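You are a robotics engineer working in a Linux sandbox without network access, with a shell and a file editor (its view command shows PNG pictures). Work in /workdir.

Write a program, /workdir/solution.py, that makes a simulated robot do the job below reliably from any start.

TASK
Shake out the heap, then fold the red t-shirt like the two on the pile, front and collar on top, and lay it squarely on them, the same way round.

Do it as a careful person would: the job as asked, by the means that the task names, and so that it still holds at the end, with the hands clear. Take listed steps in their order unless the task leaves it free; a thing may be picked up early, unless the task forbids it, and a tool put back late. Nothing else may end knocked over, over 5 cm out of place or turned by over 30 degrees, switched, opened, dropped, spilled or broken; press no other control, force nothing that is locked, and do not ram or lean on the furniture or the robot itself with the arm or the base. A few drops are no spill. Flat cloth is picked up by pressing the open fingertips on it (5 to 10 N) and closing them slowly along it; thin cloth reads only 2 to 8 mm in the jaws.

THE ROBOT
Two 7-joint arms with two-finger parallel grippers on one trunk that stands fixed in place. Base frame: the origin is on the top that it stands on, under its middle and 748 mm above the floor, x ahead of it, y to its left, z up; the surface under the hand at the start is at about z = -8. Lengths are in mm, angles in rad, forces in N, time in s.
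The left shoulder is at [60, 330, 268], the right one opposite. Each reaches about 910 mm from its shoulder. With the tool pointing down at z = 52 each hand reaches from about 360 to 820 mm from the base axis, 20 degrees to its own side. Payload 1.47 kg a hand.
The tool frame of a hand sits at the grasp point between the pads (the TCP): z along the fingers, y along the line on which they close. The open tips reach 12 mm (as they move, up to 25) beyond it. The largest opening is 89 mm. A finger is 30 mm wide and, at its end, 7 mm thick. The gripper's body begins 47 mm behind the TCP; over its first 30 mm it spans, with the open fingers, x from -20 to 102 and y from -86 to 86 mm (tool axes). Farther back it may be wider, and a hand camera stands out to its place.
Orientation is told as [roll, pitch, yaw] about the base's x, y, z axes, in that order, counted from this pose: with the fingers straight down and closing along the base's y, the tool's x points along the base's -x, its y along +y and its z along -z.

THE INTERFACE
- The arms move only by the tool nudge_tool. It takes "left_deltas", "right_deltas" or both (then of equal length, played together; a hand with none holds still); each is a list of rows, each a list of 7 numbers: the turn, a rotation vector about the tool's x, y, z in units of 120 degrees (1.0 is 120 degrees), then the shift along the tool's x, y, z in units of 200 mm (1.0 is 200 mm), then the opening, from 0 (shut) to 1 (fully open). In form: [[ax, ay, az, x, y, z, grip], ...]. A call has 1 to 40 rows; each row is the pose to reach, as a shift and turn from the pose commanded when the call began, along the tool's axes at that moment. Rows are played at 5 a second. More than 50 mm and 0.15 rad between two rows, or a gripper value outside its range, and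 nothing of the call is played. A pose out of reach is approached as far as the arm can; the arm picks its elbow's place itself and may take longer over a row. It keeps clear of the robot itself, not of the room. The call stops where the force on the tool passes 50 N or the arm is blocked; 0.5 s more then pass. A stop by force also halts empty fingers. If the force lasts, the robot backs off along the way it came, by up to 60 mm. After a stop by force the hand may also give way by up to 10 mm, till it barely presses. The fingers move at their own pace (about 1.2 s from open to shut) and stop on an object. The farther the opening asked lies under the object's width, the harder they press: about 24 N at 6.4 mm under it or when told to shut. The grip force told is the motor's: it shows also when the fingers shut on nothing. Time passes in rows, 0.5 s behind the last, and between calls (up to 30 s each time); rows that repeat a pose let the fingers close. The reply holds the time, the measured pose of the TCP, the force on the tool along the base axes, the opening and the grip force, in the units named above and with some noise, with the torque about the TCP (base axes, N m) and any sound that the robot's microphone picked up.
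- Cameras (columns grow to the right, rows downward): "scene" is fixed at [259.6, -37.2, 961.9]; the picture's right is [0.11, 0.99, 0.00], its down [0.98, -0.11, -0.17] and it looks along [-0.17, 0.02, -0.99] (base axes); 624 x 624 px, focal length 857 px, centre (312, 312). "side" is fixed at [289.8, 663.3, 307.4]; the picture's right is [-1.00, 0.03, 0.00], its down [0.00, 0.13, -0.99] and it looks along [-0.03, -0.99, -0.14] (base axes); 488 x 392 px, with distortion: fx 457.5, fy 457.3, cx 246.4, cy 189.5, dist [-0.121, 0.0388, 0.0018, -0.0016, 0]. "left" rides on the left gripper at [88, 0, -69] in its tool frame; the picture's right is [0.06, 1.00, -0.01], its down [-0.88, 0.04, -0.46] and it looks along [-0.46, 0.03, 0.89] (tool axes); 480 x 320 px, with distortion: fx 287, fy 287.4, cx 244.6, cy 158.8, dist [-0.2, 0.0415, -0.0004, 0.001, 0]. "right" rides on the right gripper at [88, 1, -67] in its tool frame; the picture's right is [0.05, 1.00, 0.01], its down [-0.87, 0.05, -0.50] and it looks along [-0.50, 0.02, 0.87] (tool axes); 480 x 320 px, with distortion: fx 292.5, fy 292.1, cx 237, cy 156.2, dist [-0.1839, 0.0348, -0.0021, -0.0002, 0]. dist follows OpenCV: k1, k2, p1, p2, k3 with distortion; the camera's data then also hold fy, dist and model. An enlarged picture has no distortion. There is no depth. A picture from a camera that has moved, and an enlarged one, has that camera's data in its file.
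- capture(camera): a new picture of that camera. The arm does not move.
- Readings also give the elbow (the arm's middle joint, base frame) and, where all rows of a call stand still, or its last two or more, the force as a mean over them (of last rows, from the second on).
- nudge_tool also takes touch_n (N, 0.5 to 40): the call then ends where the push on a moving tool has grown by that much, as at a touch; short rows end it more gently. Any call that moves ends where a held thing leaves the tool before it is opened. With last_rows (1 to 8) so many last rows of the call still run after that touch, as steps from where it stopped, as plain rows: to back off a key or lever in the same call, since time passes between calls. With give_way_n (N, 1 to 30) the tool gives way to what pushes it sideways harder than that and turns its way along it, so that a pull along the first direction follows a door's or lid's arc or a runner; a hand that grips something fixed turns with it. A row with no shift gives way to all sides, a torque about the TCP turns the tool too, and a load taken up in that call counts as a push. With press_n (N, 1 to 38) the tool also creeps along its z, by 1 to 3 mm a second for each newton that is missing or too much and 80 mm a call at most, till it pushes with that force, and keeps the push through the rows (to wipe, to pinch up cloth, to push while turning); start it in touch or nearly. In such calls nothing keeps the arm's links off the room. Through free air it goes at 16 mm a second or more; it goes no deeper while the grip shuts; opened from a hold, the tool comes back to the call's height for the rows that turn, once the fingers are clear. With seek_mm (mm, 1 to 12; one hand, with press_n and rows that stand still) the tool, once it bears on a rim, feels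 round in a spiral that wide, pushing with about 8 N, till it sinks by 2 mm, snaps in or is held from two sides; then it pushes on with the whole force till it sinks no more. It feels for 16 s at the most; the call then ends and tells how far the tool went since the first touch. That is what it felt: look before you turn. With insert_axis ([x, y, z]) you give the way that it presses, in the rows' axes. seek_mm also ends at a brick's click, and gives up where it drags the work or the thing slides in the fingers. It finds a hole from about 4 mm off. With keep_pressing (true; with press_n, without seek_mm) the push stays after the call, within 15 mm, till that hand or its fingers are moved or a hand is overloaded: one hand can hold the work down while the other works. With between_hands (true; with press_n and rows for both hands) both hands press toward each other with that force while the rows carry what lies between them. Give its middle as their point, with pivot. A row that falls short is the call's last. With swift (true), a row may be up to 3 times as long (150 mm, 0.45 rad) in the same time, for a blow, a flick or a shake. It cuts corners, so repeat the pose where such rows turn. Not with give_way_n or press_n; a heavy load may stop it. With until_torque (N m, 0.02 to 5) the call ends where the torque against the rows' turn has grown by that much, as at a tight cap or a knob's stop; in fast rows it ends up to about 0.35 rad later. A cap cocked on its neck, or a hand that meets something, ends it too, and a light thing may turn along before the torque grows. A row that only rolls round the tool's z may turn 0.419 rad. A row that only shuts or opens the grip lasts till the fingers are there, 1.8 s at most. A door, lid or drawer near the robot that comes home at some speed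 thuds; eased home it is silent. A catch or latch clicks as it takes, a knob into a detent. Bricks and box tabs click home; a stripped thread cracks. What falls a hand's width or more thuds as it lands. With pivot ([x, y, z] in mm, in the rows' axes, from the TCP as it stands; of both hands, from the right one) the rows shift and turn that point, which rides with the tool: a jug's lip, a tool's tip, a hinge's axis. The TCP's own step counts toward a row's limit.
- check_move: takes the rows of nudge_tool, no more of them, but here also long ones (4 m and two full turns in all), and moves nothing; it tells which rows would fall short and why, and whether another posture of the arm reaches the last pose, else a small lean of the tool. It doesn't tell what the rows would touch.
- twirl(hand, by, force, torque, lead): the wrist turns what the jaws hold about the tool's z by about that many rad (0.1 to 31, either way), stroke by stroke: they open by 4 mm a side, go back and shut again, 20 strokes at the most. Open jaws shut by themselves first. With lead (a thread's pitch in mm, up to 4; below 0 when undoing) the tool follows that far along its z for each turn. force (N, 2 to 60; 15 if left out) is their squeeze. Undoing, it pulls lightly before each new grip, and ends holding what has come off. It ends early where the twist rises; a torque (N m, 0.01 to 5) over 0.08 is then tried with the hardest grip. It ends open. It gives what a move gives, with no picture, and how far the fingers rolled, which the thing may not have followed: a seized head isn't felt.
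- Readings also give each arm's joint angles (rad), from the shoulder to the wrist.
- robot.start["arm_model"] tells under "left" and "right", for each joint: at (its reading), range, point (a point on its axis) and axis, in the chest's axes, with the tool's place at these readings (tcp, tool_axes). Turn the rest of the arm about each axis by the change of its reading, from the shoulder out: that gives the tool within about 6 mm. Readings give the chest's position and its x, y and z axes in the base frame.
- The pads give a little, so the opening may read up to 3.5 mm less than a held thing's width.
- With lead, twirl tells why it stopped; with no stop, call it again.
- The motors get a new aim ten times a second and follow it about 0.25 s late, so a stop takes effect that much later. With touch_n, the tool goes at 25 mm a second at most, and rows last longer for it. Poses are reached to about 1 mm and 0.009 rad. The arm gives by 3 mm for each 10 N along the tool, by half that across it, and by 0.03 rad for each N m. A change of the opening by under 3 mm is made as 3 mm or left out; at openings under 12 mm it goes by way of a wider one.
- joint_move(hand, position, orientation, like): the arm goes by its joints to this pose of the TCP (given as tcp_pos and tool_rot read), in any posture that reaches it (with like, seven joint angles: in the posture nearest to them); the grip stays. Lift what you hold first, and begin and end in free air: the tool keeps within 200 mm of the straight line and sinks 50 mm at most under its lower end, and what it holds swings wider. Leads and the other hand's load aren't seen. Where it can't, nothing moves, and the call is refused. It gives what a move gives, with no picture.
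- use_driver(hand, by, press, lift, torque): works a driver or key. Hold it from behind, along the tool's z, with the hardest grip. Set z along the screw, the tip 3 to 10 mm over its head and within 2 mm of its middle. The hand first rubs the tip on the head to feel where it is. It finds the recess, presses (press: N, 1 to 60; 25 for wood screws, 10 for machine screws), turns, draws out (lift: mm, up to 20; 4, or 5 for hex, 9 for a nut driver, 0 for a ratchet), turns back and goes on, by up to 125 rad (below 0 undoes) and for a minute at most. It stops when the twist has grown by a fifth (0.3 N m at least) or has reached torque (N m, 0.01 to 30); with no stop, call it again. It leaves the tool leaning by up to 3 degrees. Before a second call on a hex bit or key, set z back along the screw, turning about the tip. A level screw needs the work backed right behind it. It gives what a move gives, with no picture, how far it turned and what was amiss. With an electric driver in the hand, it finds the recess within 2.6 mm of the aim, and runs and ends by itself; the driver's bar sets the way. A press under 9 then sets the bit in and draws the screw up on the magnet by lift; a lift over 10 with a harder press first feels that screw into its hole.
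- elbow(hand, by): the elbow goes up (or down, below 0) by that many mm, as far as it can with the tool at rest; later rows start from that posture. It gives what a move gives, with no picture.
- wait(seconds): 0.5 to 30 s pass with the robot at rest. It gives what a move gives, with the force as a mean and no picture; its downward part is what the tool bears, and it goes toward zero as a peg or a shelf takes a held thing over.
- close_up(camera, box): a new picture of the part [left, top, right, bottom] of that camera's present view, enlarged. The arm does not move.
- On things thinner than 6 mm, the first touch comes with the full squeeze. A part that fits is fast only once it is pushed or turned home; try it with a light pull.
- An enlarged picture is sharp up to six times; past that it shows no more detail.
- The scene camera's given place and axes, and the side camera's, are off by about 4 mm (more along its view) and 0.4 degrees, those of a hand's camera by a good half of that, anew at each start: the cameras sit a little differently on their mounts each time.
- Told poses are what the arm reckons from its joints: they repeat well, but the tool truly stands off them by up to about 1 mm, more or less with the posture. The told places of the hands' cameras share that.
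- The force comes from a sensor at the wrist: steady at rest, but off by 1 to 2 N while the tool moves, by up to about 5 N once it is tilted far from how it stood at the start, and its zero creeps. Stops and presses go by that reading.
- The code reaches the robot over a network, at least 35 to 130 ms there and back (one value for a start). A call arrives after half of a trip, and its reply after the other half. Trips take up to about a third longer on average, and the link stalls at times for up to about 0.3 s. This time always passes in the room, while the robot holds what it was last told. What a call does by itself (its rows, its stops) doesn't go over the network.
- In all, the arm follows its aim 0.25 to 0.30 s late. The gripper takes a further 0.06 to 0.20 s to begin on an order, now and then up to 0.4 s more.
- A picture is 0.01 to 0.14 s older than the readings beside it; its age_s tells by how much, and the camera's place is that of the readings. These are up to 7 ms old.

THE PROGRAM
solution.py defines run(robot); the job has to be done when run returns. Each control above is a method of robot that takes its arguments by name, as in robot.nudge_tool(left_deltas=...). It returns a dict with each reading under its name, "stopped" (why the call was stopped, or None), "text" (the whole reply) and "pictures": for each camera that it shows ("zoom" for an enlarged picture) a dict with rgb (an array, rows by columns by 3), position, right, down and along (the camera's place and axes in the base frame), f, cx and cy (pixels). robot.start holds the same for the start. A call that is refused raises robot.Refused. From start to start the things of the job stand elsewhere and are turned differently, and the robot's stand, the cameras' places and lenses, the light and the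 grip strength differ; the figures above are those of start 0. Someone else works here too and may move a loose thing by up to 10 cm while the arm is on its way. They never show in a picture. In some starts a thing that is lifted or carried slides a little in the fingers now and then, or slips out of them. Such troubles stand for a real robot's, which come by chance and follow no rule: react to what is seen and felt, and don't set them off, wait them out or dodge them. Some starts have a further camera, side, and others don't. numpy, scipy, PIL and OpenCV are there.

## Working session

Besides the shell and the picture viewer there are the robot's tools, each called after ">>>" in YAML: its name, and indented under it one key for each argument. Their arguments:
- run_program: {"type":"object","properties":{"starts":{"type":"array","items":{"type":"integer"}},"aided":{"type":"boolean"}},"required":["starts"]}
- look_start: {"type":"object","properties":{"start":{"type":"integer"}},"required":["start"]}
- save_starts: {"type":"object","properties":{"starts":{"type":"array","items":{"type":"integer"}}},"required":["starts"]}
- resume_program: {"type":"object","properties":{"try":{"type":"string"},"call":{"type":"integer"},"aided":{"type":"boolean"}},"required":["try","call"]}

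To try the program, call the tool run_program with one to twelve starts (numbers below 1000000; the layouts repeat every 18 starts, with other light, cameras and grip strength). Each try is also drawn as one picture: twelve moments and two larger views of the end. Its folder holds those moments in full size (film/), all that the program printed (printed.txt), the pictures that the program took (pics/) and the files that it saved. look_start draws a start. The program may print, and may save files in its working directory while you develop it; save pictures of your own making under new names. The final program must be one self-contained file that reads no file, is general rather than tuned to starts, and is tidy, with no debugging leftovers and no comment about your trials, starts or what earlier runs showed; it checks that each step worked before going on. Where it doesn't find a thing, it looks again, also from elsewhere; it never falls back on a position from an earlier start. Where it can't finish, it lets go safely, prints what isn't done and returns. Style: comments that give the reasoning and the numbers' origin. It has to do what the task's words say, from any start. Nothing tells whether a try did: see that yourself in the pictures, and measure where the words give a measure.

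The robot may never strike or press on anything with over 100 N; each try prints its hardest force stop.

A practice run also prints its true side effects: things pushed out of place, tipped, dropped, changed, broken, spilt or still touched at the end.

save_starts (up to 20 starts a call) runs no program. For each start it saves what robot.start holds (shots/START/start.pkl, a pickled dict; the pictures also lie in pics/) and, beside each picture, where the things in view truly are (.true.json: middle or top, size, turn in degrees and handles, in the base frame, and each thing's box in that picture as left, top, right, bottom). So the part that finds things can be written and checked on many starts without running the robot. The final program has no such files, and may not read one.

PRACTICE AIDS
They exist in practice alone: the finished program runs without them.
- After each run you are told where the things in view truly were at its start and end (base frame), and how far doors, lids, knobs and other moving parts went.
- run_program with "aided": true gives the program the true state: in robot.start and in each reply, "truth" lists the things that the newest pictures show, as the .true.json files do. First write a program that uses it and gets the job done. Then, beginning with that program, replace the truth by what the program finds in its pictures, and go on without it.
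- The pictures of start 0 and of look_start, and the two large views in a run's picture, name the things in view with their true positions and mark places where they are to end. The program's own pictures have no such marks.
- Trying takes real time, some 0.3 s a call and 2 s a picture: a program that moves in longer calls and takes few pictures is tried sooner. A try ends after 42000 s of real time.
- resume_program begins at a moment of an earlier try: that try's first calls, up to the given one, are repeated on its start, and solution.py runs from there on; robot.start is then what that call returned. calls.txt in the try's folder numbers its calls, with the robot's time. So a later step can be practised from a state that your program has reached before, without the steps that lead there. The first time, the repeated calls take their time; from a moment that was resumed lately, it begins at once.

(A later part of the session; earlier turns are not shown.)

```bash
cd /workdir && cat src/a_head.py src/b_see.py
```

```text
"""Shake out a heaped red t-shirt, fold it like those on the pile and lay it on them.

Lengths are in mm and angles in rad, in the base frame.
"""
import collections
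import contextlib
import copy
import functools
import heapq
import itertools

import cv2
import numpy as np
from scipy import ndimage
from scipy.spatial.transform import Rotation

PI = np.pi
HANDS = ("left", "right")
SIDE = {"left": 1, "right": -1}
OTHER = {"left": "right", "right": "left"}
SHOULDER = {h: np.array([60.0, 330.0 * SIDE[h], 268.0]) for h in HANDS}
FULL_OPEN = 88.8
PAR = dict(hem_in=25, carry_in=28, taut=2, loops=9, bite=31, tilt=0.25, roll=6, redo=0, tries=2, hem_rise=14, rise=16, end=38, pat=6, sleeve_rise=16)


class Setback(Exception):
    """A step did not work; the shirt has to be looked at anew."""


class Missed(Setback):
    """A grip failed. Once put back, the shirt may lie as it did before."""


class Impossible(Exception):
    """The job cannot go on."""


# ---------------------------------------------------------------- plane geometry

def heading(angle):
    return np.stack([np.cos(angle), np.sin(angle)], -1)


def angle_of(v):
    return np.arctan2(v[..., 1], v[..., 0])


def left_of(v):
    return np.array([-v[1], v[0]])


def norm(v):
    return np.linalg.norm(v, axis=-1)


def unit(v):
    return v / np.maximum(norm(v), 1e-9)[..., None]


def dot(a, b):
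    return (a * b).sum(-1)


def distances(a, b):
    """From each of the points a to each of the points b."""
    pa, pb = a.reshape(-1, a.shape[-1]), b.reshape(-1, b.shape[-1])
    squares = dot(pa, pa)[:, None] + dot(pb, pb) - 2 * pa @ pb.T
    return np.sqrt(np.maximum(squares, 0)).reshape(a.shape[:-1] + b.shape[:-1])


def wrap(angle, period=2 * PI):
    return (angle + period / 2) % period - period / 2


def excess(value, scale):
    """A soft limit: nothing below zero, 1 at `scale`, growing as the square."""
    return (np.maximum(value, 0) / scale) ** 2


def limit(beyond, warning):
    """The cost of going `beyond` a limit: it sets in `warning` before it, is 3 at the limit and
    soars past it."""
    return 3 * excess(beyond + warning, warning) + excess(beyond, warning / 60)


# ---------------------------------------------------------------- pictures

def project(picture, points):
    """Pixel places (of pixel corners, as cx and cy are) of points in the base frame."""
    rays = points - picture["position"]
    depth = np.maximum(rays @ picture["along"], 1e-3)
    x, y = rays @ picture["right"] / depth, rays @ picture["down"] / depth
    if "dist" in picture:
        k1, k2, p1, p2, k3 = picture["dist"]
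        r2 = np.minimum(x * x + y * y, 2.5)      # the lens formula holds only inside the picture
        gain = 1 + r2 * (k1 + r2 * (k2 + r2 * k3))
        x, y = np.clip(x, -9, 9), np.clip(y, -9, 9)
        x, y = (x * gain + 2 * p1 * x * y + p2 * (r2 + 2 * x * x),
                y * gain + 2 * p2 * x * y + p1 * (r2 + 2 * y * y))
    return np.stack([picture["cx"] + picture["f"] * x, picture["cy"] + picture.get("fy", picture["f"]) * y], -1)


class Grid:
    """Cells of a level plane: rows run along `axis`, columns to the left of it."""

    def __init__(self, middle, half, cell=1.0, axis=(1.0, 0.0)):
        self.cell = cell
        self.axes = np.array([axis, left_of(axis)], float)
        half = np.broadcast_to(half, 2).astype(float)
        self.origin = np.asarray(middle, float) - half @ self.axes
        self.shape = tuple(int(n) + 1 for n in 2 * half / cell)

    def place(self, cells):
        return self.origin + (np.asarray(cells) * self.cell) @ self.axes

    def places(self):
        return self.place(np.stack(np.indices(self.shape), -1))

    def read(self, field, places, outside=0.0):
        cells = (places - self.origin) @ self.axes.T / self.cell
        return ndimage.map_coordinates(field, np.moveaxis(cells, -1, 0), float, order=1, cval=outside)

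    def view(self, picture, z):
        """The picture laid on the plane at height z, and which cells it covers."""
        pixels = project(picture, np.dstack([self.places(), np.full(self.shape, z)])).astype(np.float32) - 0.5
        rgb = cv2.remap(picture["rgb"].astype(np.float32), pixels, None, cv2.INTER_LINEAR, borderMode=cv2.BORDER_REPLICATE)
        size = np.array(picture["rgb"].shape[1::-1])
        return rgb, ((pixels > 1) & (pixels < size - 2)).all(-1)


def disc(radius):
    size = 2 * int(round(radius)) + 1
    return cv2.getStructuringElement(cv2.MORPH_ELLIPSE, (size, size))


def grow(mask, radius):
    return cv2.dilate(mask.astype(np.uint8), disc(radius)) > 0


def shrink(mask, radius):
    return cv2.erode(mask.astype(np.uint8), disc(radius)) > 0


def blur(field, sigma):
    return cv2.GaussianBlur(field.astype(np.float32), (0, 0), sigma)


def largest_part(mask, within=True):
    labels = ndimage.label(mask)[0]
    return mask & (labels == np.bincount(labels[mask & within], minlength=1).argmax())


def hues(rgb):
    """Each colour's share of the sum: the same in light and shade. The 6 grey levels keep
    near-black pixels neutral."""
    return (rgb + 6) / (rgb + 6).sum(-1, keepdims=True)


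def redness(rgb):
    """Whatever the colour cast, wood and yellow cloth have their green about halfway between
    red and blue or above, and red cloth far below."""
    return hues(rgb) @ [1, -2, 1]


def yellowness(rgb):
    """Wood may have nearly the yellow cloth's hue, but is darker and paler."""
    return np.minimum(rgb[..., 0], 1.25 * rgb[..., 1]) - 1.25 * rgb[..., 2]


def red_cloth(rgb, seen, cell):
    """The largest patch of red cloth, or None."""
    rgb = blur(rgb, 1.0 / cell)
    hue, red = hues(rgb), redness(rgb) * seen
    # The cloth is 0.2 or more above grey and above the wood, which fills much of any picture.
    least = 0.11 + max(0, np.percentile(np.append(red[seen], 0), 30))
    core = largest_part(shrink(red > max(least, 0.65 * blur(red, 15 / cell).max()), 12 / cell))
    around = grow(core, 70 / cell) & ~grow(core, 30 / cell) & seen
    if core.sum() * cell ** 2 < 1500 or not around.any():
        return None
    cloth, ground = np.median(hue[core], 0), np.median(hue[around], 0)
    mask = ((hue - ground) @ (cloth - ground) > 0.5 * dot(cloth - ground, cloth - ground)) & seen
    # Leads and plugs are 12 mm thick at most: cut off what is that thin, but keep the corners.
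    body = ndimage.binary_propagation(core, mask=grow(shrink(mask, 8 / cell), 8 / cell) | core)
    return ndimage.binary_fill_holes(largest_part(mask & grow(body, 6 / cell)))


class Outline:
    """A patch of cloth as seen from above."""

    def __init__(self, grid, mask):
        self.grid, self.mask = grid, mask
        contour = max(cv2.findContours(mask.astype(np.uint8), cv2.RETR_EXTERNAL, cv2.CHAIN_APPROX_NONE)[0], key=len)
        self.edge = grid.place(contour[:, 0, ::-1])
        self.middle = grid.place(ndimage.center_of_mass(mask))
        self.area = mask.sum() * grid.cell ** 2

    def covers(self, places):
        return self.grid.read(self.mask.view(np.uint8), places) > 0.5

    def reach(self, starts, direction):
        """How far from each start, along the direction, the last of the cloth lies."""
        steps = np.arange(-100.0, 600.0)
        inside = self.covers(np.asarray(starts)[..., None, :] + steps[:, None] * direction)
        return np.where(inside, steps, steps[0]).max(-1) + 0.5


def fit_line(s, values):
    """Value at s = 0, slope and typical miss of a line through the points, outliers ignored."""
    i, j = np.triu_indices(len(s), max(1, len(s) // 3))
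    slope = np.median((values[j] - values[i]) / (s[j] - s[i]))
    level = np.median(values - slope * s)
    return level, slope, np.mean(abs(values - level - slope * s))


class Body:
    """A shirt, open or folded, whose lower end lies flat. `hem` is the middle of that end, `up`
    points to the collar and `across` to the left of that; corners[+1] and [-1] are the end's
    corners. The sides are taken to be straight for `straight` times the width."""

    def __init__(self, outline, hem, up, width, straight=0.5):
        self.outline = outline
        for _ in range(2):
            across = left_of(up)
            along = np.linspace(0.1, straight, 20) * width
            sides = {s: fit_line(along, outline.reach(hem + along[:, None] * up, s * across)) for s in (1, -1)}
            over = np.linspace(-0.43, 0.43, 30) * width
            end = fit_line(over, outline.reach(hem + over[:, None] * across, -up))
            self.corners = {s: hem + s * sides[s][0] * across - (end[0] + s * sides[s][0] * end[1]) * up for s in (1, -1)}
            hem = (self.corners[1] + self.corners[-1]) / 2
            width = sum(level + slope * along.mean() for level, slope, _ in sides.values())
            up = unit(up + (sides[1][1] - sides[-1][1]) / 2 * across)
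        self.hem, self.up, self.across, self.width = hem, up, left_of(up), width
        self.roughness = end[2] + sides[1][2] + sides[-1][2] + 20 * (abs(end[1]) + abs(sides[1][1] + sides[-1][1]))
        self.length = self.top(np.linspace(-0.25, 0.25, 41) * width).max()

    def at(self, along, over=0.0):
        return self.hem + np.multiply.outer(along, self.up) + np.multiply.outer(over, self.across)

    def top(self, over):
        return self.outline.reach(self.at(0.0, over), self.up)

    def moved(self, by, turn=0.0):
        """The same, shifted and turned about its middle."""
        grid, middle, axes = copy.copy(self.outline.grid), self.outline.middle, heading(turn + np.array([0, PI / 2]))
        grid.origin, hem = (np.array([grid.origin, self.hem]) - middle) @ axes + middle + by
        grid.axes = grid.axes @ axes
        return Body(Outline(grid, self.outline.mask), hem, self.up @ axes, self.width)


def find_body(outline, least_width, most_width):
    """Find the hem as the end of the outline that best fills a rectangle, or give None."""
    places = outline.grid.place(np.argwhere(outline.mask[::4, ::4]) * 4)
    share = (4 * outline.grid.cell) ** 2
    found = []
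    for angle in np.radians(np.arange(0, 360, 2)):
        up = heading(angle)
        along, over = places @ up, places @ left_of(up)
        depth = 0.6 * least_width       # well short of the sleeves
        end = along < along.min() + depth
        width = np.ptp(over[end]) + 4
        if least_width < width < most_width:
            hem = along.min() * up + (over[end].min() + over[end].max()) / 2 * left_of(up)
            found.append((end.sum() * share / (width * depth), hem, up, width))
    if not found:
        return None
    fill, *guess = max(found, key=lambda item: item[0])
    if fill < 0.8:
        return None
    body = Body(outline, *guess)
    return body if body.roughness < 16 and body.width > least_width else None


def folded_body(outline, up, straight=0.8):
    """The Body of a shirt whose collar points roughly along `up` and whose sides are straight
    for that share of its length."""
    width = sum(outline.reach(outline.middle - 20 * up, s * left_of(up)) for s in (1, -1))
    back, ahead = (outline.reach(outline.middle, s * up) for s in (-1, 1))
    return Body(outline, outline.middle - back * up, up, width, straight * (back + ahead) / width)


def lies_flat(body):
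    """An open t-shirt is 4/3 as long as wide. Its shoulders are level with each other and slope
    up to the collar's two peaks; a tuck spoils one of these."""
    peaks = np.array([body.top(s * np.linspace(0.06, 0.24, 19) * body.width).max() for s in (1, -1)])
    slopes = np.array([body.top(s * np.array([0.3, 0.4]) * body.width) for s in (1, -1)])
    return bool(body.roughness < 10 and peaks.min() > 1.28 * body.width and np.ptp(peaks) < 14
                and abs(slopes[0] - slopes[1]).max() < 25 and 12 < peaks.mean() - slopes[:, 1].mean() < 60
                and abs(collar_middle(body)) < 28)


def collar_middle(body):
    """How far to the left of the body's axis the collar's two peaks are centred. They stand
    80 to 100 mm apart."""
    overs = np.arange(-110.0, 111.0)
    top = np.maximum(body.top(overs), body.length - 45)
    peaked = ndimage.gaussian_filter1d(top, 3) - ndimage.gaussian_filter1d(top, 14, mode="nearest")
    middles, halves = np.arange(-45.0, 46.0), np.arange(34.0, 64.0)
    return middles[sum(np.interp(middles[:, None] + s * halves, overs, peaked) for s in (1, -1)).max(1).argmax()]


def overhang(body):
    """How far anything sticks out beyond a folded shirt's sides and lower end."""
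    off = body.outline.edge - body.hem
    return max((abs(off @ body.across) - body.width / 2).max(), -(off @ body.up).min())


NECKLINE_SHOWS = 0.44       # grain and creases score up to 0.4, a neckline 0.5 or more


def neckline(picture, z, body):
    """How plainly the front's deep neckline shows, from 0 to 1, and how far off the middle. It
    is a thin dark line, half an oval between the collar's peaks; the back has none."""
    grid = Grid(body.at(body.length), 130, axis=body.up)
    cloth = shrink(body.outline.covers(grid.places()), 3)
    light = np.log(grid.view(picture, z)[0].sum(-1) + 20) * cloth
    wide, narrow = (blur(light, sigma) / (blur(cloth, sigma) + 1e-6) * cloth for sigma in (3, 1.3))
    # A deep crease darkens only a part of the arc, so darkness counts only up to thrice the grain.
    darkness = np.tanh((wide - narrow) / (3 * np.median(np.append(abs(wide - narrow)[cloth], 1))))
    arc = heading(np.linspace(PI - 1.1, PI + 1.1, 48))
    shapes = np.array(list(itertools.product(range(-31, 16, 2), range(-45, 46, 3), (44, 52, 60), (46, 54, 62))))
    scores = grid.read(darkness, grid.place(130 + shapes[:, None, :2] + shapes[:, None, 2:] * arc)).mean(1)
    return scores.max(), shapes[scores.argmax(), 1]


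def yellow_lead(grid, rgb, seen):
    """By how much a shirt-sized patch at each cell is yellower than a ring round it."""
    yellow = blur(np.maximum(yellowness(rgb), 0) * seen, 10 / grid.cell)
    every = int(20 / grid.cell)
    around = ndimage.percentile_filter(yellow[::every, ::every], 85, footprint=disc(11) > np.pad(disc(8), 3))
    return blur(cv2.erode(yellow, disc(40 / grid.cell)), 30 / grid.cell) - cv2.resize(around, yellow.shape[::-1])


def find_pile(picture, z, near):
    """The folded yellow shirt about that place as a Body, or None."""
    for _ in range(2):      # the second round starts from the true middle
        grid = Grid(near, 230, 2.0)
        marks = np.array([cv2.GC_FGD, cv2.GC_PR_FGD, cv2.GC_PR_BGD, cv2.GC_BGD], np.uint8)[
            np.digitize(norm(grid.places() - near), [45, 85, 195])]
        cv2.grabCut(grid.view(picture, z)[0].astype(np.uint8), marks, None, None, None, 4, cv2.GC_INIT_WITH_MASK)
        mask = ndimage.binary_fill_holes(marks % 2 == 1)
        outline = Outline(grid, mask & grow(largest_part(shrink(mask, 10)), 16))
        near = outline.middle
    _, size, angle = cv2.minAreaRect(outline.edge.astype(np.float32))
    if min(size) < 130 or max(size) > 300 or outline.area < 0.83 * size[0] * size[1]:
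        return None
    bodies = [folded_body(outline, heading(np.radians(angle) + k * PI / 2)) for k in range(4)]
    pile = max(bodies, key=lambda body: neckline(picture, z, body)[0] - 0.02 * body.roughness)
    return pile if pile.roughness < 11 and neckline(picture, z, pile)[0] > NECKLINE_SHOWS else None


def matching_height(first, second, middle, heights):
    """The height at which two pictures of the cloth round `middle` agree best."""
    grid, scores = Grid(middle, 65), []
    for z in heights:
        a, b = (blur(grey, 1) - blur(grey, 8) for grey in (grid.view(p, z)[0].sum(-1) for p in (first, second)))
        scores.append(np.corrcoef(a.ravel(), b.ravel())[0, 1])
    return heights[np.argmax(scores)]


def drift(picture, z, outline, middle, half, tint):
    """How far the part of an outline round `middle` has been moved, as a hand's camera sees it
    from close by. It is zero unless another place fits its edge far better."""
    cell, span = 3.0, 37        # things get moved by 100 mm at most
    rgb, seen = Grid(middle, half + span * cell, cell).view(picture, z)
    seen &= ~grow(rgb.max(-1) < 0.5 * np.percentile(rgb.max(-1), 80), 2)      # the black fingers
    if tint is not redness:
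        seen &= ~grow(redness(rgb) > 0.18, 2)                                 # the shirt in them
    cloth = outline.covers(Grid(middle, half, cell).places())
    contrast, shown = 0.0, True
    for sign, band in ((1, shrink(cloth, 2) & ~shrink(cloth, 8)), (-1, grow(cloth, 8) & ~grow(cloth, 2))):
        total, count = (cv2.matchTemplate(field.astype(np.float32), band.astype(np.float32), cv2.TM_CCORR)
                        for field in (tint(rgb) * seen, seen))
        contrast, shown = contrast + sign * total / (count + 1), shown & (count > 0.3 * band.sum())
    best = np.unravel_index((contrast * shown).argmax(), shown.shape)
    moved = shown[span, span] and contrast[span, span] < 0.5 * contrast[best]
    return (np.array(best) - span) * cell * moved


# ---------------------------------------------------------------- the bench

def bare_wood(grid, rgb, seen):
    """Which cells are bare bench. Its grain runs roughly along the grid's rows."""
    colour = np.log(blur(rgb, 0.7) + 8)
    ahead = seen & (norm((grid.places() - (330, 0)) / (180, 400)) < 1)
    tint = blur(colour, 1.5) - np.median(colour[ahead], 0)
    shade = np.maximum(-tint.mean(-1), 0)       # dark corners of a picture are also greyer
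    wooden = seen & (np.ptp(tint, axis=-1) < 0.27 + 0.2 * shade) & (shade < 0.8) & (tint.mean(-1) < 0.35)
    # The floor may have the wood's colour, but there is a step at the bench's end.
    wooden &= norm(ndimage.gaussian_filter1d(colour, 1.0, axis=1, order=1)) < 0.12
    # Leads are too thin to show their colour, but they interrupt the grain.
    odd = norm(colour - ndimage.median_filter(colour, (1, 13, 1)))
    noise = np.median(odd[ahead])
    thin = ndimage.binary_propagation(odd > 0.1 + 3 * noise, np.ones((3, 3)), odd > 0.04 + 2.5 * noise)
    labels, _ = ndimage.label(thin | ~wooden, np.ones((3, 3)))
    return largest_part(shrink((labels == 0) | (np.bincount(labels.ravel())[labels] < 10), 1), ahead)


def far_edge(grid, views):
    """The bench's far edge as (normal, distance), from pairs of colours and bare cells: the
    first straight line across at which the wood ends or its colour steps."""
    def lines(ahead):
        strip = Grid(580 * ahead, (280, 260), 4.0, ahead).places()
        colours = [[grid.read(np.log(rgb[..., k] + 8), strip) for k in range(3)] for rgb, _ in views]
        return strip[:, 0] @ ahead, np.array(colours), np.array([[grid.read(1.0 * bare, strip)] for _, bare in views])

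    ahead = max(heading(np.radians(np.arange(-20, 20.1, 0.5))),
                key=lambda way: (np.diff(lines(way)[1].mean(-1)[..., 48:118]) ** 2).sum())
    depths, colours, bare = lines(ahead)
    colour = ((colours * bare).sum(-1) / (bare.sum(-1) + 1e-6)).mean(0).T
    share = bare.mean(-1).min((0, 1))
    for row in np.flatnonzero(depths > 480):
        usual = np.median(colour[row - 25:row - 3], 0)
        grain, change = abs((colour[row - 40:row - 3] - usual).mean(1)).max(), colour[row] - usual
        if share[row] < 0.5 * share[row - 5] or np.ptp(change) > 0.1 or abs(change.mean()) > 0.08 + grain:
            break
    return ahead, depths[row]


def floor_shows(pictures, ahead, depth):
    """Whether two pictures agree on the floor's pattern, 748 mm down, beyond the bench's edge."""
    grid, shown, patterns = Grid((1000, 0), (400, 700), 5.0), True, []
    for picture in pictures:
        (rgb, seen), eye = grid.view(picture, -748), picture["position"]
        shown &= seen & ((eye[:2] + (grid.places() - eye[:2]) * eye[2] / (eye[2] + 748)) @ ahead > depth + 10)
        grey = blur(rgb.sum(-1), 1.5)
        patterns.append(np.sign(grey - ndimage.gaussian_filter1d(grey, 6)))
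    agreement = (patterns[0] * patterns[1])[shrink(shown, 5)]
    return len(agreement) > 4000 and agreement.mean() > 0.18        # chance gives up to 0.1


def off_feet(places):
    """The distance from the mast's round foot and the arms' square base plates."""
    return np.minimum(norm(places) - 60, abs(abs(places) - (60, 330)).max(-1) - 72)


class Room:
    """What the arms and the shirt have to keep clear of. Unless the floor shows there, a wall is
    taken to stand at the bench's far edge; there may also be one right behind the robot's feet."""

    def __init__(self):
        self.grid = Grid((390, 0), (520, 900), 4.0)
        self.level = 0.0                                # the robot stands on the bench
        self.ahead, self.depth = heading(0.0), 560.0    # no farther than the hands are at first
        self.walled = True
        self.free = self.margins = np.zeros(self.grid.shape)
        self.loose = np.full(self.grid.shape, 99.0)     # each cell's distance from things that lie about
        self.standing = []                              # (height, each cell's distance from things that high)
        self.pile, self.pile_top = None, None

    def on_bench(self, places):
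        return places @ self.ahead < self.depth

    def survey(self, pictures):
        grid, places = self.grid, self.grid.places()
        shown = [grid.view(picture, self.level) for picture in pictures]
        views = [(rgb, bare_wood(grid, rgb, seen)) for rgb, seen in shown]
        self.ahead, self.depth = far_edge(grid, views[:2])
        self.walled = not floor_shows(pictures[:2], self.ahead, self.depth)
        bare = self.free = np.any([bare for _, bare in views], 0)
        for rgb, seen in shown:
            shirt = red_cloth(rgb, seen & self.on_bench(places) & ndimage.binary_fill_holes(grow(bare, 20)), grid.cell)
            if shirt is not None:
                self.free = self.free | grow(shirt, 24 / grid.cell)     # with its shadow

    def set_pile(self, pile, top):
        """The pile is kept apart from the map of the bench, since it may be moved."""
        places, cell = self.grid.places(), self.grid.cell
        self.pile, self.pile_top = pile, top
        self.free = self.free | (self.off_pile(places) < 40)      # with its shadow and what it hides
        # Round the robot the pictures show its own arms, and beyond the pile the floor. Elsewhere,
        # for want of depth, a thing is taken to be about three times as high as it is wide.
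        things = (~self.free & self.on_bench(places) & (abs(places) > (300, 420)).any(-1)
                  & (norm(places - pile.outline.middle) > 330))
        self.standing = [(height, cell * ndimage.distance_transform_edt(~(things & grow(shrink(things, width / 2 / cell), width / cell))))
                         for width, height in ((44, 130), (90, 280))]
        loose = ~self.free & self.on_bench(places + 20 * self.ahead) & (off_feet(places) > 16) & (self.off_pile(places) > 100)
        self.loose = cell * ndimage.distance_transform_edt(~loose)
        # A gap narrower than 130 mm, such as that inside a lead's loop, is of no use.
        free = self.free & grow(shrink(self.free, 65 / cell), 85 / cell) & (off_feet(places) > 0) & self.on_bench(places)
        margins = cell * (ndimage.distance_transform_edt(free) - ndimage.distance_transform_edt(~free))
        self.margins = np.minimum(margins, self.standing[0][1] - 45)      # a hand is wider than its tips

    def with_pile(self, pile):
        room = copy.copy(self)
        room.pile = pile
        return room

    def off_things(self, places):
        return self.grid.read(self.loose, places, 99)

    def off_pile(self, places):
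        pile = self.pile
        off = places - pile.at(pile.length / 2)
        beyond = abs(np.stack([off @ pile.up, off @ pile.across], -1)) - (pile.length / 2 + 5, pile.width / 2 + 8)
        return norm(np.maximum(beyond, 0)) + np.minimum(beyond.max(-1), 0)

    def margin(self, places):
        """How far each place lies inside the free part of the bench."""
        return np.minimum(self.grid.read(self.margins, places, -99), self.off_pile(places))

    def cost(self, balls, spare=0.0):
        depths = balls[..., :2] @ self.ahead
        bottoms = balls[..., 2] - BALL_RADII
        cost = (self.walled * limit((depths + BALL_RADII).max(-1) + spare + 5 - self.depth, 30)
                + limit(-150 - (depths - BALL_RADII).min(-1), 30))
        for height, apart in self.standing:
            gaps = np.maximum(self.grid.read(apart, balls[..., :2], 99) - BALL_RADII, bottoms - height)
            cost += limit(spare + 12 - gaps.min(-1), 30)
        # Fingers that work on the bench should not land on a thing, nor catch the pile's edge.
        tcp, camera = balls[..., 0, :], balls[..., 3, :]
        low = tcp[..., 2] < self.level + 38
        cost += low * np.minimum(excess(36 - self.off_things(tcp[..., :2]), 1.5), 150)
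        if self.pile:
            cost += limit(np.where(self.off_pile(camera[..., :2]) < 20, self.pile_top + 12, self.level) - bottoms[..., 3], 15)
            cost += low * limit(15 - self.off_pile(tcp[..., :2]), 20)
        return cost
```

```bash
cd /workdir && cat src/c_arm.py
```

```text
# ---------------------------------------------------------------- the arms' geometry
# A pose is [x, y, z, yaw, lean_x, lean_y, opening]: x and y of the middle between the
# fingertips, z of their lowest corner, a yaw that is never wrapped (so that a straight line
# between two poses turns the wrist the allowed way round), and the way the wrist leans.

def tip_reach(opening):
    """How far the tips stand beyond the TCP: they swing on 55 mm links, from 12 mm when open
    to 25 mm when nearly shut."""
    return np.sqrt(55.0 ** 2 - (35.5 - (FULL_OPEN - opening) / 2) ** 2) - 30.0


def tool_axes(pose):
    flat = np.reshape(pose, (-1, 7))
    zero = np.zeros(len(flat))
    turn = (Rotation.from_rotvec(np.stack([-flat[:, 5], flat[:, 4], zero], 1))
            * Rotation.from_rotvec(np.stack([zero, zero, flat[:, 3]], 1)))
    return (turn.as_matrix() * [-1, 1, -1]).reshape(np.shape(pose)[:-1] + (3, 3))


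def tcp_offset(pose, axes):
    """From a pose's x, y, z to its TCP. A tip is 7 mm thick, and about 24 mm of the finger's
    30 mm width are left between its bevels."""
    opening = pose[..., 6]
    offset = -tip_reach(opening)[..., None] * axes[..., 2]
    offset[..., 2] += 12 * abs(axes[..., 2, 0]) + (opening / 2 + 7) * abs(axes[..., 2, 1])
    return offset


def shifted(pose, by=(0, 0), up=0.0, opening=None):
    pose = pose + [by[0], by[1], up, 0, 0, 0, 0]
    if opening is not None:
        pose[6] = opening
    return pose


def turned(poses, about, angle):
    """The poses turned about an upright axis."""
    turn = heading(angle + np.array([0, PI / 2]))
    return np.column_stack([(poses[:, :2] - about) @ turn + about, poses[:, 2], poses[:, 3] + angle,
                            poses[:, 4:6] @ turn, poses[:, 6]])


def resting(hand, bearing):
    """A pose in the middle of all the joints' ranges, at that bearing from the shoulder. The
    fingers point a little inward, so that the camera does not stand out beyond the wrist."""
    return np.array([*(SHOULDER[hand][:2] + 245 * heading(bearing)), 390, PI + bearing, *(0.3 * heading(bearing)), FULL_OPEN])


PARKED = {hand: resting(hand, 0.75 * SIDE[hand]) for hand in HANDS}     # out of the other's view

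# Links as in robot.start["arm_model"]: shoulder to elbow, elbow to wrist, the wrist's sideways
# step, and from there to the TCP. The elbow is set off, so that the axes of upper arm and
# forearm make these angles with their chords.
UPPER_ARM, FOREARM, WRIST_STEP, HAND_LENGTH = 297.7, 351.2, 76.0, 247.0
UPPER_SKEW, FOREARM_SKEW = 0.177, 0.222

# Balls that cover fingers, knuckles (2), camera, gripper (2), flange, wrist, forearm (3), elbow
# and upper arm, with 10 mm or so to spare. Only the first nine can meet the robot's trunk.
BALL_RADII = np.array([24, 40, 40, 30, 52, 48, 52, 58, 58, 60, 64, 72, 72.0])
WRIST, OUTER_BALLS, ELBOW = 7, 9, 11
# x, y, z, radius of the space that the controller keeps a hand out of: round both arms' columns
# and shoulders, and round the mast between them, which leans backwards.
MAST_BALLS = np.array([[10, 0, 50, 62], [60, 0, 55, 35]] + [[-0.2 * z, 0, z, 37] for z in range(130, 900, 60)])
TRUNK_BALLS = {hand: np.array([[60, y, z, 97] for y in (330, -330) for z in (20, 80, 140, 200)]
                              + [[*SHOULDER[hand], 97], [*SHOULDER[OTHER[hand]], 115], *MAST_BALLS]) for hand in HANDS}


def trunk_gap(balls, trunk):
    gaps = (distances(balls, trunk[:, :3]) - trunk[:, 3]).min(-1)
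    return (gaps - BALL_RADII[:gaps.shape[-1]]).min(-1)


def arm_balls(hand, elbow, forearm, wrist, tcp, x, y, z):
    return np.stack([tcp, tcp - 65 * z + 32 * y, tcp - 65 * z - 32 * y, tcp + 88 * x - 69 * z,
                     tcp - 125 * z - 8 * x, tcp - 185 * z, tcp - HAND_LENGTH * z, wrist, wrist - 90 * forearm,
                     wrist - 180 * forearm, wrist - 270 * forearm, elbow, (elbow + SHOULDER[hand]) / 2], -2)


def arm_shape(hand, poses):
    """The arm's balls and joint angles with the elbow up, and a cost for nearing its limits."""
    axes = tool_axes(poses)
    x, y, z = axes[..., 0], axes[..., 1], axes[..., 2]
    tcp = poses[..., :3] + tcp_offset(poses, axes)
    flange = tcp - HAND_LENGTH * z
    shoulder = SHOULDER[hand]
    step = unit((flange - shoulder) * [1, 1, 0]) + [0, 0, 1]
    for _ in range(3):      # the wrist's step lies in the plane of forearm and tool
        step = unit(step - dot(step, z)[..., None] * z)
        wrist = flange - WRIST_STEP * step
        stretch, line = norm(wrist - shoulder), unit(wrist - shoulder)
        outward = unit(line * [1, 1, 0])
        hinge = np.cross([0, 0, 1], outward)
        along = np.clip((stretch ** 2 + UPPER_ARM ** 2 - FOREARM ** 2) / (2 * stretch), -UPPER_ARM, UPPER_ARM)
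        elbow = shoulder + along[..., None] * line + np.sqrt(UPPER_ARM ** 2 - along ** 2)[..., None] * np.cross(line, hinge)
        chord = unit(wrist - elbow)
        forearm = np.cos(FOREARM_SKEW) * chord + np.sin(FOREARM_SKEW) * np.cross(hinge, chord)
        step = forearm + 0.2 * step
    step = unit(flange - wrist)
    nominal = poses[..., 3] - angle_of(flange - shoulder) - PI
    roll = nominal + wrap(np.arctan2(dot(y, step), dot(x, step)) - nominal)
    upper, fore = (np.arctan2(dot(v, outward), v[..., 2]) for v in (elbow - shoulder, forearm))
    bend = np.cross(step, z)
    twist = np.arctan2(dot(np.cross(hinge, bend), forearm), dot(hinge, bend))
    mirror = -SIDE[hand]
    joints = np.stack([mirror * angle_of(outward), upper - UPPER_SKEW, 0 * upper, fore - upper + UPPER_SKEW,
                       mirror * twist, np.arctan2(dot(forearm, step), dot(forearm, z)), -mirror * roll], -1)
    balls = arm_balls(hand, elbow, forearm, wrist, tcp, x, y, z)
    cost = (limit(stretch - 636, 40)                        # the arm is straight at 649
            + limit(170 - stretch, 90)                      # and folded up tight at 145
            + limit(100 - dot(wrist - shoulder, outward), 140)      # the shoulder's singular pose
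            + limit(abs(roll) - 2.95, 0.5)                  # the last joint ends at 3.05
            + limit(abs(twist) - 1.9, 0.8)
            + limit(5 - trunk_gap(balls[..., :OUTER_BALLS, :], TRUNK_BALLS[hand]), 35))
    return balls, joints, cost


def arms_gap(a, b):
    """The clearance between each of one arm's shapes and each of the other's."""
    return ((distances(a, b) - BALL_RADII).min(3) - BALL_RADII[:, None]).min(1)


class Choices:
    """The best few of the poses among which one hand may choose at one moment."""

    def __init__(self, hand, poses, cost, room, spare=0.0):
        balls, _, strain = arm_shape(hand, poses)
        cost = cost + strain + room.cost(balls, spare)
        best = np.argsort(cost)[:26]
        self.poses, self.balls, self.cost, self.spare = poses[best], balls[best], cost[best], spare

    def beside(self, right):
        """The cost of each pairing of these, the left hand's, with the right hand's. Hands that
        have passed each other leave the elbows no leeway, however they lean."""
        return (self.cost[:, None] + right.cost + limit(self.spare - arms_gap(self.balls, right.balls), 35)
                + excess(right.poses[:, 1] - self.poses[:, [1]] - 10, 9))


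# Leans as (sideways, along the jaw): where the fingertips press on the cloth both have to touch,
# so there the hand may only lean sideways.
PRESSING_LEANS = np.outer(np.linspace(-0.45, 0.45, 7), [1, 0])
FREE_LEANS = np.array([lean for lean in itertools.product(np.linspace(-1.05, 1.05, 15), np.linspace(-1, 1, 9))
                       if np.hypot(*lean) < 1.2])


class Station:
    """A place that the fingertips pass. `jaw` is the direction in which they close, give or
    take half a turn. Where they let go, the hand should lean by `lean`."""

    def __init__(self, xy, z, jaw, opening=0.0, lean=None, pressing=False, tilt=0.0):
        self.pose = np.array([xy[0], xy[1], z, jaw - PI / 2, 0, 0, opening], float)
        leans = PRESSING_LEANS + (0, tilt) if pressing else FREE_LEANS
        self.leans = leans @ heading(np.array([jaw - PI / 2, jaw]))
        self.cost = ((leans / (0.3 if pressing else 0.8)) ** 2).sum(1)
        if lean is not None:
            self.cost += ((leans[:, 1] - lean @ heading(jaw)) / 0.4) ** 2

    def choices(self, hand, turn, room):
        poses = np.tile(self.pose, (len(self.leans), 1))
        poses[:, 3] += turn
        poses[:, 4:6] = self.leans
        return Choices(hand, poses, self.cost, room)


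class Nudge(Station):
    """Where two fingertips, side by side, bear against an edge that faces `out`. The hand leans
    away from it, so that they get under whatever overhangs."""

    def __init__(self, xy, z, out):
        super().__init__(xy, z, angle_of(left_of(out)), 56)       # they fit between a collar's peaks
        leans = np.linspace(0.5, -0.1, 5)
        self.leans, self.cost = np.outer(leans, out), excess(0.5 - leans, 0.15)


def change_cost(hand, old, new):
    """From each of some Choices to each of the next. Leaning along the jaw only bends held cloth,
    but a change of the sideways lean wrings it. Halfway, the wrist must not meet the shoulder."""
    before, after = (dot(choices.poses[:, 4:6], heading(choices.poses[:, 3])) for choices in (old, new))
    change = distances(old.poses[:, 4:6], new.poses[:, 4:6])
    halfway = (old.balls[:, None, WRIST] + new.balls[:, WRIST]) / 2 - SHOULDER[hand]
    return (1.5 * change ** 2 + excess(change - 0.8, 0.1) + 7 * abs(before[:, None] - after)
            + excess(165 - norm(halfway), 2) + excess(100 - norm(halfway[..., :2]), 2))


def smoothest(left, right):
    """The cheapest way through two hands' lists of Choices, changes of lean counted in."""
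    total, trail, last = 0.0, [], None
    for pair in zip(left, right):
        if last:
            a, b = map(change_cost, HANDS, last, pair)
            first = total[:, None, :] + a[:, :, None]
            second = first.min(0)[:, :, None] + b
            trail.append((first.argmin(0), second.argmin(1)))
            total = second.min(1)
        total, last = total + pair[0].beside(pair[1]), pair
    picks = [np.unravel_index(total.argmin(), total.shape)]
    for from_left, from_right in reversed(trail):
        i, j = picks[0]
        picks.insert(0, (from_left[i, from_right[i, j]], from_right[i, j]))
    plan = {hand: np.array([choices.poses[pick[k]] for choices, pick in zip(track, picks)])
            for k, (hand, track) in enumerate(zip(HANDS, (left, right)))}
    # The arms may also meet between two Stations.
    between = [arm_shape(hand, np.linspace(poses, np.vstack([poses[1:], poses[-1:]]), 4)[1:3].reshape(-1, 1, 7))[0]
               for hand, poses in plan.items()]
    return total.min() + excess(-min(arms_gap(*pair).min() for pair in zip(*between)), 0.6), plan


AWKWARD, UNSAFE = 120, 450      # costs of a plan that goes up to some limits, and beyond them
EXTRA_STEP = 150                # and of having to handle the shirt once more


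def plan_tracks(tracks, room, begun=None):
    """Share two lists of Stations out between the hands. For each way of doing so, and each way
    round that the jaws can face, find the leans that keep the arms in range and clear. Hands that
    have `begun`, at these poses, have only one way left. Yields (cost, {hand: poses}), best first."""
    ways = {}
    for (index, track), hand in itertools.product(enumerate(tracks), HANDS):
        middle = np.mean([s.pose[3] - angle_of(s.pose[:3] - SHOULDER[hand]) - PI for s in track])
        first = wrap(middle, PI) - middle
        turns = [first, first - PI * np.sign(first + middle)]
        if begun:
            change = begun[hand] - track[0].pose
            turns = [change[3]] if norm(change[:2]) < 1 else []
        ways[index, hand] = [[s.choices(hand, turn, room) for s in track] for turn in turns]
    # What the hands cost singly is a lower bound, so most pairings never need working out.
    queue = [(sum(c.cost[0] for c in left + right), (left, right)) for index in (0, 1)
             for left in ways[index, "left"] for right in ways[1 - index, "right"]]
    while queue:
        cost, way = queue.pop(np.argmin([cost for cost, _ in queue]))
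        if isinstance(way, dict):
            yield cost, way
        else:
            queue.append(smoothest(*way))


def single_handed(stations, room):
    """The cost of these Stations to the hand that is better placed for them, that hand, and its
    poses at those that it reaches with ease."""
    ways = [(hand, [station.choices(hand, turn * PI, room) for station in stations]) for hand in HANDS for turn in range(-1, 4)]
    hand, way = min(ways, key=lambda way: sum(min(choices.cost[0], 100) for choices in way[1]))
    easy = [choices for choices in way if choices.cost[0] < 50]
    return sum(choices.cost[0] for choices in easy) + UNSAFE * (len(way) - len(easy)), hand, [choices.poses[0] for choices in easy]


def stand_off(poses, room, up):
    """Poses above these, in air free enough for the joints to take their own way from there."""
    offsets = [np.zeros(2)] + [size * heading(k * PI / 4) for size in (40, 80) for k in range(8)]
    left, right = (Choices(hand, np.array([shifted(poses[hand], by, up) for by in offsets]),
                           norm(np.array(offsets)) / 200, room, spare=50) for hand in HANDS)
    table = left.beside(right)
    i, j = np.unravel_index(table.argmin(), table.shape)
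    return {"left": left.poses[i], "right": right.poses[j]}


# ---------------------------------------------------------------- moving

class Arms:
    """Moves the hands through poses. Rows count from the pose last commanded, so that pose is
    kept here and drawn towards the readings whenever the hand bears no load."""

    def __init__(self, robot, room):
        self.robot, self.room = robot, room
        self.reading = robot.start
        self.pose = {h: self.measured(h, robot.start[h + "_gripper_width"]) for h in HANDS}
        self.trail = []         # the pairs of poses passed since the last pinch

    def measured(self, hand, opening):
        tcp = np.array(self.reading[hand + "_tcp_pos"], float)
        turn = Rotation.from_euler("xyz", self.reading[hand + "_tool_rot"])
        up = turn.apply([0, 0, 1])
        lean = up[:2] / np.sinc(np.arccos(min(1.0, up[2])) / PI)
        yaw = angle_of((Rotation.from_rotvec([lean[1], -lean[0], 0]) * turn).apply([1, 0, 0]))
        # The last joint reads 0 with the camera facing away from the shoulder.
        near = (angle_of(tcp + HAND_LENGTH * up - SHOULDER[hand]) + PI
                + SIDE[hand] * self.reading[hand + "_joint angles"][6])
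        pose = np.array([0, 0, 0, near + wrap(yaw - near), lean[0], lean[1], min(opening, FULL_OPEN)])
        pose[:3] = tcp - tcp_offset(pose, tool_axes(pose))
        return pose

    def width(self, hand):
        return self.reading[hand + "_gripper_width"]

    def force(self, hand):
        return np.array(self.reading[hand + "_force"], float)

    def rows(self, paths):
        rows = {}
        for hand, path in paths.items():
            poses = np.array([self.pose[hand], *path])
            axes = tool_axes(poses)
            tcp = poses[:, :3] + tcp_offset(poses, axes)
            turns = Rotation.from_matrix(axes[0].T @ axes[1:]).as_rotvec() / np.radians(120)
            grips = np.clip(poses[1:, 6:] / FULL_OPEN, 0, 1)
            rows[hand + "_deltas"] = np.hstack([turns, (tcp[1:] - tcp[0]) @ axes[0] / 200, grips]).tolist()
        return rows

    def can(self, paths):
        try:
            return "would fall short" not in self.robot.check_move(**self.rows(paths))["text"]
        except self.robot.Refused:
            return False

    def play(self, paths, **options):
        """One call, a row for each pose. Tells whether the hands got to the last one."""
        self.reading = self.robot.nudge_tool(**self.rows(paths), **options)
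        arrived = not self.reading["stopped"]
        for hand, path in paths.items():
            seen = self.measured(hand, path[-1][6])
            error = seen - path[-1]
            error[3] = wrap(error[3])
            if "press_n" in options:
                self.pose[hand] = shifted(seen, up=-0.3 * options["press_n"])    # it gives 0.3 mm/N
            elif self.reading["stopped"] or norm(error[:3]) > 8 or norm(error[3:6]) > 0.07:
                self.pose[hand] = seen
                arrived = False
            else:
                self.pose[hand] = seen - error * (0.7 if norm(self.force(hand)) < 2 else 1.0)
        return arrived

    def move(self, paths, stride=45.0):
        """Go through the poses on straight lines, `stride` mm to a row (one figure, or one for
        each leg). A row that falls short ends its call, so the rest is then tried again."""
        legs = len(next(iter(paths.values())))
        rows, at = {hand: [] for hand in paths}, {hand: self.pose[hand] for hand in paths}
        for leg, pace in enumerate(np.broadcast_to(stride, legs)):
            change = {hand: paths[hand][leg] - at[hand] for hand in paths}
            count = int(np.ceil(max(max(1, norm(c[:3]) / pace, np.hypot(c[3], norm(c[4:6])) / 0.12)
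                                    for c in change.values())))
            for hand in paths:
                rows[hand] += [at[hand] + change[hand] * k / count for k in range(1, count + 1)]
                at[hand] = paths[hand][leg]
        misses = 0
        while rows[hand]:
            count, lagging = self.safe_rows({h: rows[h][:40] for h in paths})
            part = {h: rows[h][:count] for h in paths}
            trouble = None
            if not self.play(part, swift=misses > 0):
                off = sum(norm((np.array(part[h]) - self.pose[h]) * [1, 1, 1, 200, 200, 200, 0]) for h in paths)
                count, misses = off.argmin() + 1, misses + 1
                trouble = self.trouble() or (Setback("an arm fell short") if off.min() > 45 or misses > 8 else None)
                lagging = max(paths, key=lambda h: norm(self.reading[h + "_elbow"] - arm_shape(h, self.pose[h])[0][ELBOW]))
            self.trail += [{**self.pose, **{h: part[h][k] for h in paths}} for k in range(count - bool(trouble))]
            if trouble:
                raise trouble
            if lagging:
                with contextlib.suppress(self.robot.Refused):
                    self.reading = self.robot.elbow(hand=lagging, by=150)
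            rows = {h: rows[h][count:] for h in paths}

    def trouble(self):
        """What stopped the last call. Cloth that was only pressed on also counts as held, so its
        leaving open fingers is no trouble."""
        reason = self.reading["stopped"]
        if reason and "left the tool" in reason:
            return Missed(reason) if min(pose[6] for pose in self.pose.values()) == 0 else None
        return reason and Setback(reason)

    def safe_rows(self, paths):
        """The controller moves the joints as little as it can, so an elbow lags behind and sinks
        to one side. Gives how many rows can run before that brings it near a wall, the mast or
        the other arm, and whose elbow has then to be raised."""
        joints = {hand: np.array(self.reading[hand + "_joint angles"]) for hand in HANDS}
        for count, poses in enumerate(zip(*paths.values()), 1):
            for hand, pose in zip(paths, poses):
                joints[hand] = self.step_joints(hand, joints[hand], pose)
            real = {hand: self.balls(hand, joints[hand][None]) for hand in HANDS}
            ideal = {**real, **{hand: arm_shape(hand, pose[None])[0] for hand, pose in zip(paths, poses)}}
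            lags = {hand: norm(real[hand] - ideal[hand]).max() for hand in HANDS}
            if count > 1 and max(lags.values()) > 30 and self.hazard(**real) > self.hazard(**ideal) + 5:
                return count, max(lags, key=lags.get)
        return count, None

    def hazard(self, left, right, spare=0.0):
        both = np.concatenate([left, right])
        gap = min(arms_gap(left, right).min(), trunk_gap(both, MAST_BALLS).min())
        return self.room.cost(both, spare).max() + limit(-gap, 35)

    def clear_poses(self, paths):
        """Through how many of their poses the arms keep clear of the room and of each other."""
        shapes = [arm_shape(hand, np.array(paths[hand]))[0] for hand in HANDS]
        return np.cumprod([self.hazard(left[None], right[None]) < UNSAFE for left, right in zip(*shapes)]).sum()

    def step_joints(self, hand, joints, pose):
        goal = tool_axes(pose)
        for _ in range(2):
            (points,), (axes,) = self.links(hand, joints[None])
            jacobian = np.hstack([np.cross(axes[:7], points[7] - points[:7]) / 1000, axes[:7]]).T
            error = np.r_[(pose[:3] + tcp_offset(pose, goal) - points[7]) / 1000,
                          Rotation.from_matrix(goal @ axes[7:]).as_rotvec()]
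            joints = joints + np.linalg.pinv(jacobian, 0.002) @ error
        return joints

    def open_wide(self):
        """Open fingers hide the least from a hand's camera."""
        if min(pose[6] for pose in self.pose.values()) < FULL_OPEN - 3:
            self.move({hand: [shifted(pose, opening=FULL_OPEN)] for hand, pose in self.pose.items()})

    def links(self, hand, postures):
        """For each posture, points on the joints' axes and the TCP; those axes and the tool's."""
        model = self.robot.start["arm_model"][hand]
        angles = postures - model["at"]
        points = np.tile(np.array([*model["point"], model["tcp"]]) + [0, 0, SHOULDER[hand][2]], (len(angles), 1, 1))
        axes = np.tile(np.array([*model["axis"], *model["tool_axes"]], float), (len(angles), 1, 1))
        for k in range(7):
            turn = Rotation.from_rotvec(-axes[:, k] * angles[:, [k]]).as_matrix()
            points[:, k + 1:] = (points[:, k + 1:] - points[:, [k]]) @ turn + points[:, [k]]
            axes[:, k + 1:] = axes[:, k + 1:] @ turn
        return points, axes

    def balls(self, hand, postures):
        points, axes = self.links(hand, postures)
        return arm_balls(hand, points[:, 3], -SIDE[hand] * axes[:, 4], points[:, 5], points[:, 7],
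                         axes[:, 7], axes[:, 8], axes[:, 9])

    def routes(self, hand, pose):
        """(cost, poses) by which the joints can get there, best first. Their way bulges, so a
        stretched or folded arm may have to take a middling posture before it swings round."""
        now, other = (np.array(self.reading[h + "_joint angles"]) for h in (hand, OTHER[hand]))
        obstacle = self.balls(OTHER[hand], other[None])
        bearings = np.clip(-SIDE[hand] * np.array([now[0] + now[2], arm_shape(hand, pose)[1][0], 0]), -1, 1)
        vias = [shifted(resting(hand, bearing), opening=pose[6]) for bearing in bearings]
        routes = []
        for poses in [[pose], [*vias[:2], pose]] + [[via, pose] for via in vias]:
            joints = [now] + [arm_shape(hand, p)[1] for p in poses]
            balls = self.balls(hand, np.concatenate([np.linspace(a, b, 12) for a, b in zip(joints, joints[1:])]))
            routes.append((self.hazard(balls, obstacle, spare=25) + 3 * len(poses), poses))
        return sorted(routes, key=lambda item: item[0])

    def swing(self, hand, pose):
        """One move by the joints. Tells whether the controller found a way."""
        axes, joints = tool_axes(pose), arm_shape(hand, pose)[1]
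        if abs(joints - self.reading[hand + "_joint angles"]).max() < 0.02:
            return True
        try:
            self.reading = self.robot.joint_move(
                hand=hand, position=(pose[:3] + tcp_offset(pose, axes)).tolist(), like=joints.tolist(),
                orientation=Rotation.from_matrix(axes * [-1, 1, -1]).as_euler("xyz").tolist())
        except self.robot.Refused:
            return False
        self.pose[hand] = self.measured(hand, pose[6])
        if self.reading["stopped"]:
            raise Setback(self.reading["stopped"])
        return True

    def swing_round(self, hand, pose):
        routes = self.routes(hand, pose)
        say('   route', hand, [round(c) for c, _ in routes])  #D
        return any(all(self.swing(hand, via) for via in poses) for cost, poses in routes if cost < routes[0][0] + AWKWARD)

    def reach(self, goals):
        """Go through free air by the joints, which also puts the elbows up, as the plans expect.
        The hand with the clearer way goes first."""
        goals = {hand: shifted(pose, opening=self.pose[hand][6]) for hand, pose in goals.items()}
        while goals:
            order = sorted(goals, key=lambda hand: self.routes(hand, goals[hand])[0][0])
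            arrived = next((hand for hand in order if self.swing_round(hand, goals[hand])), None)
            if arrived:
                del goals[arrived]
            else:
                self.move({order[0]: [goals.pop(order[0])]})
```

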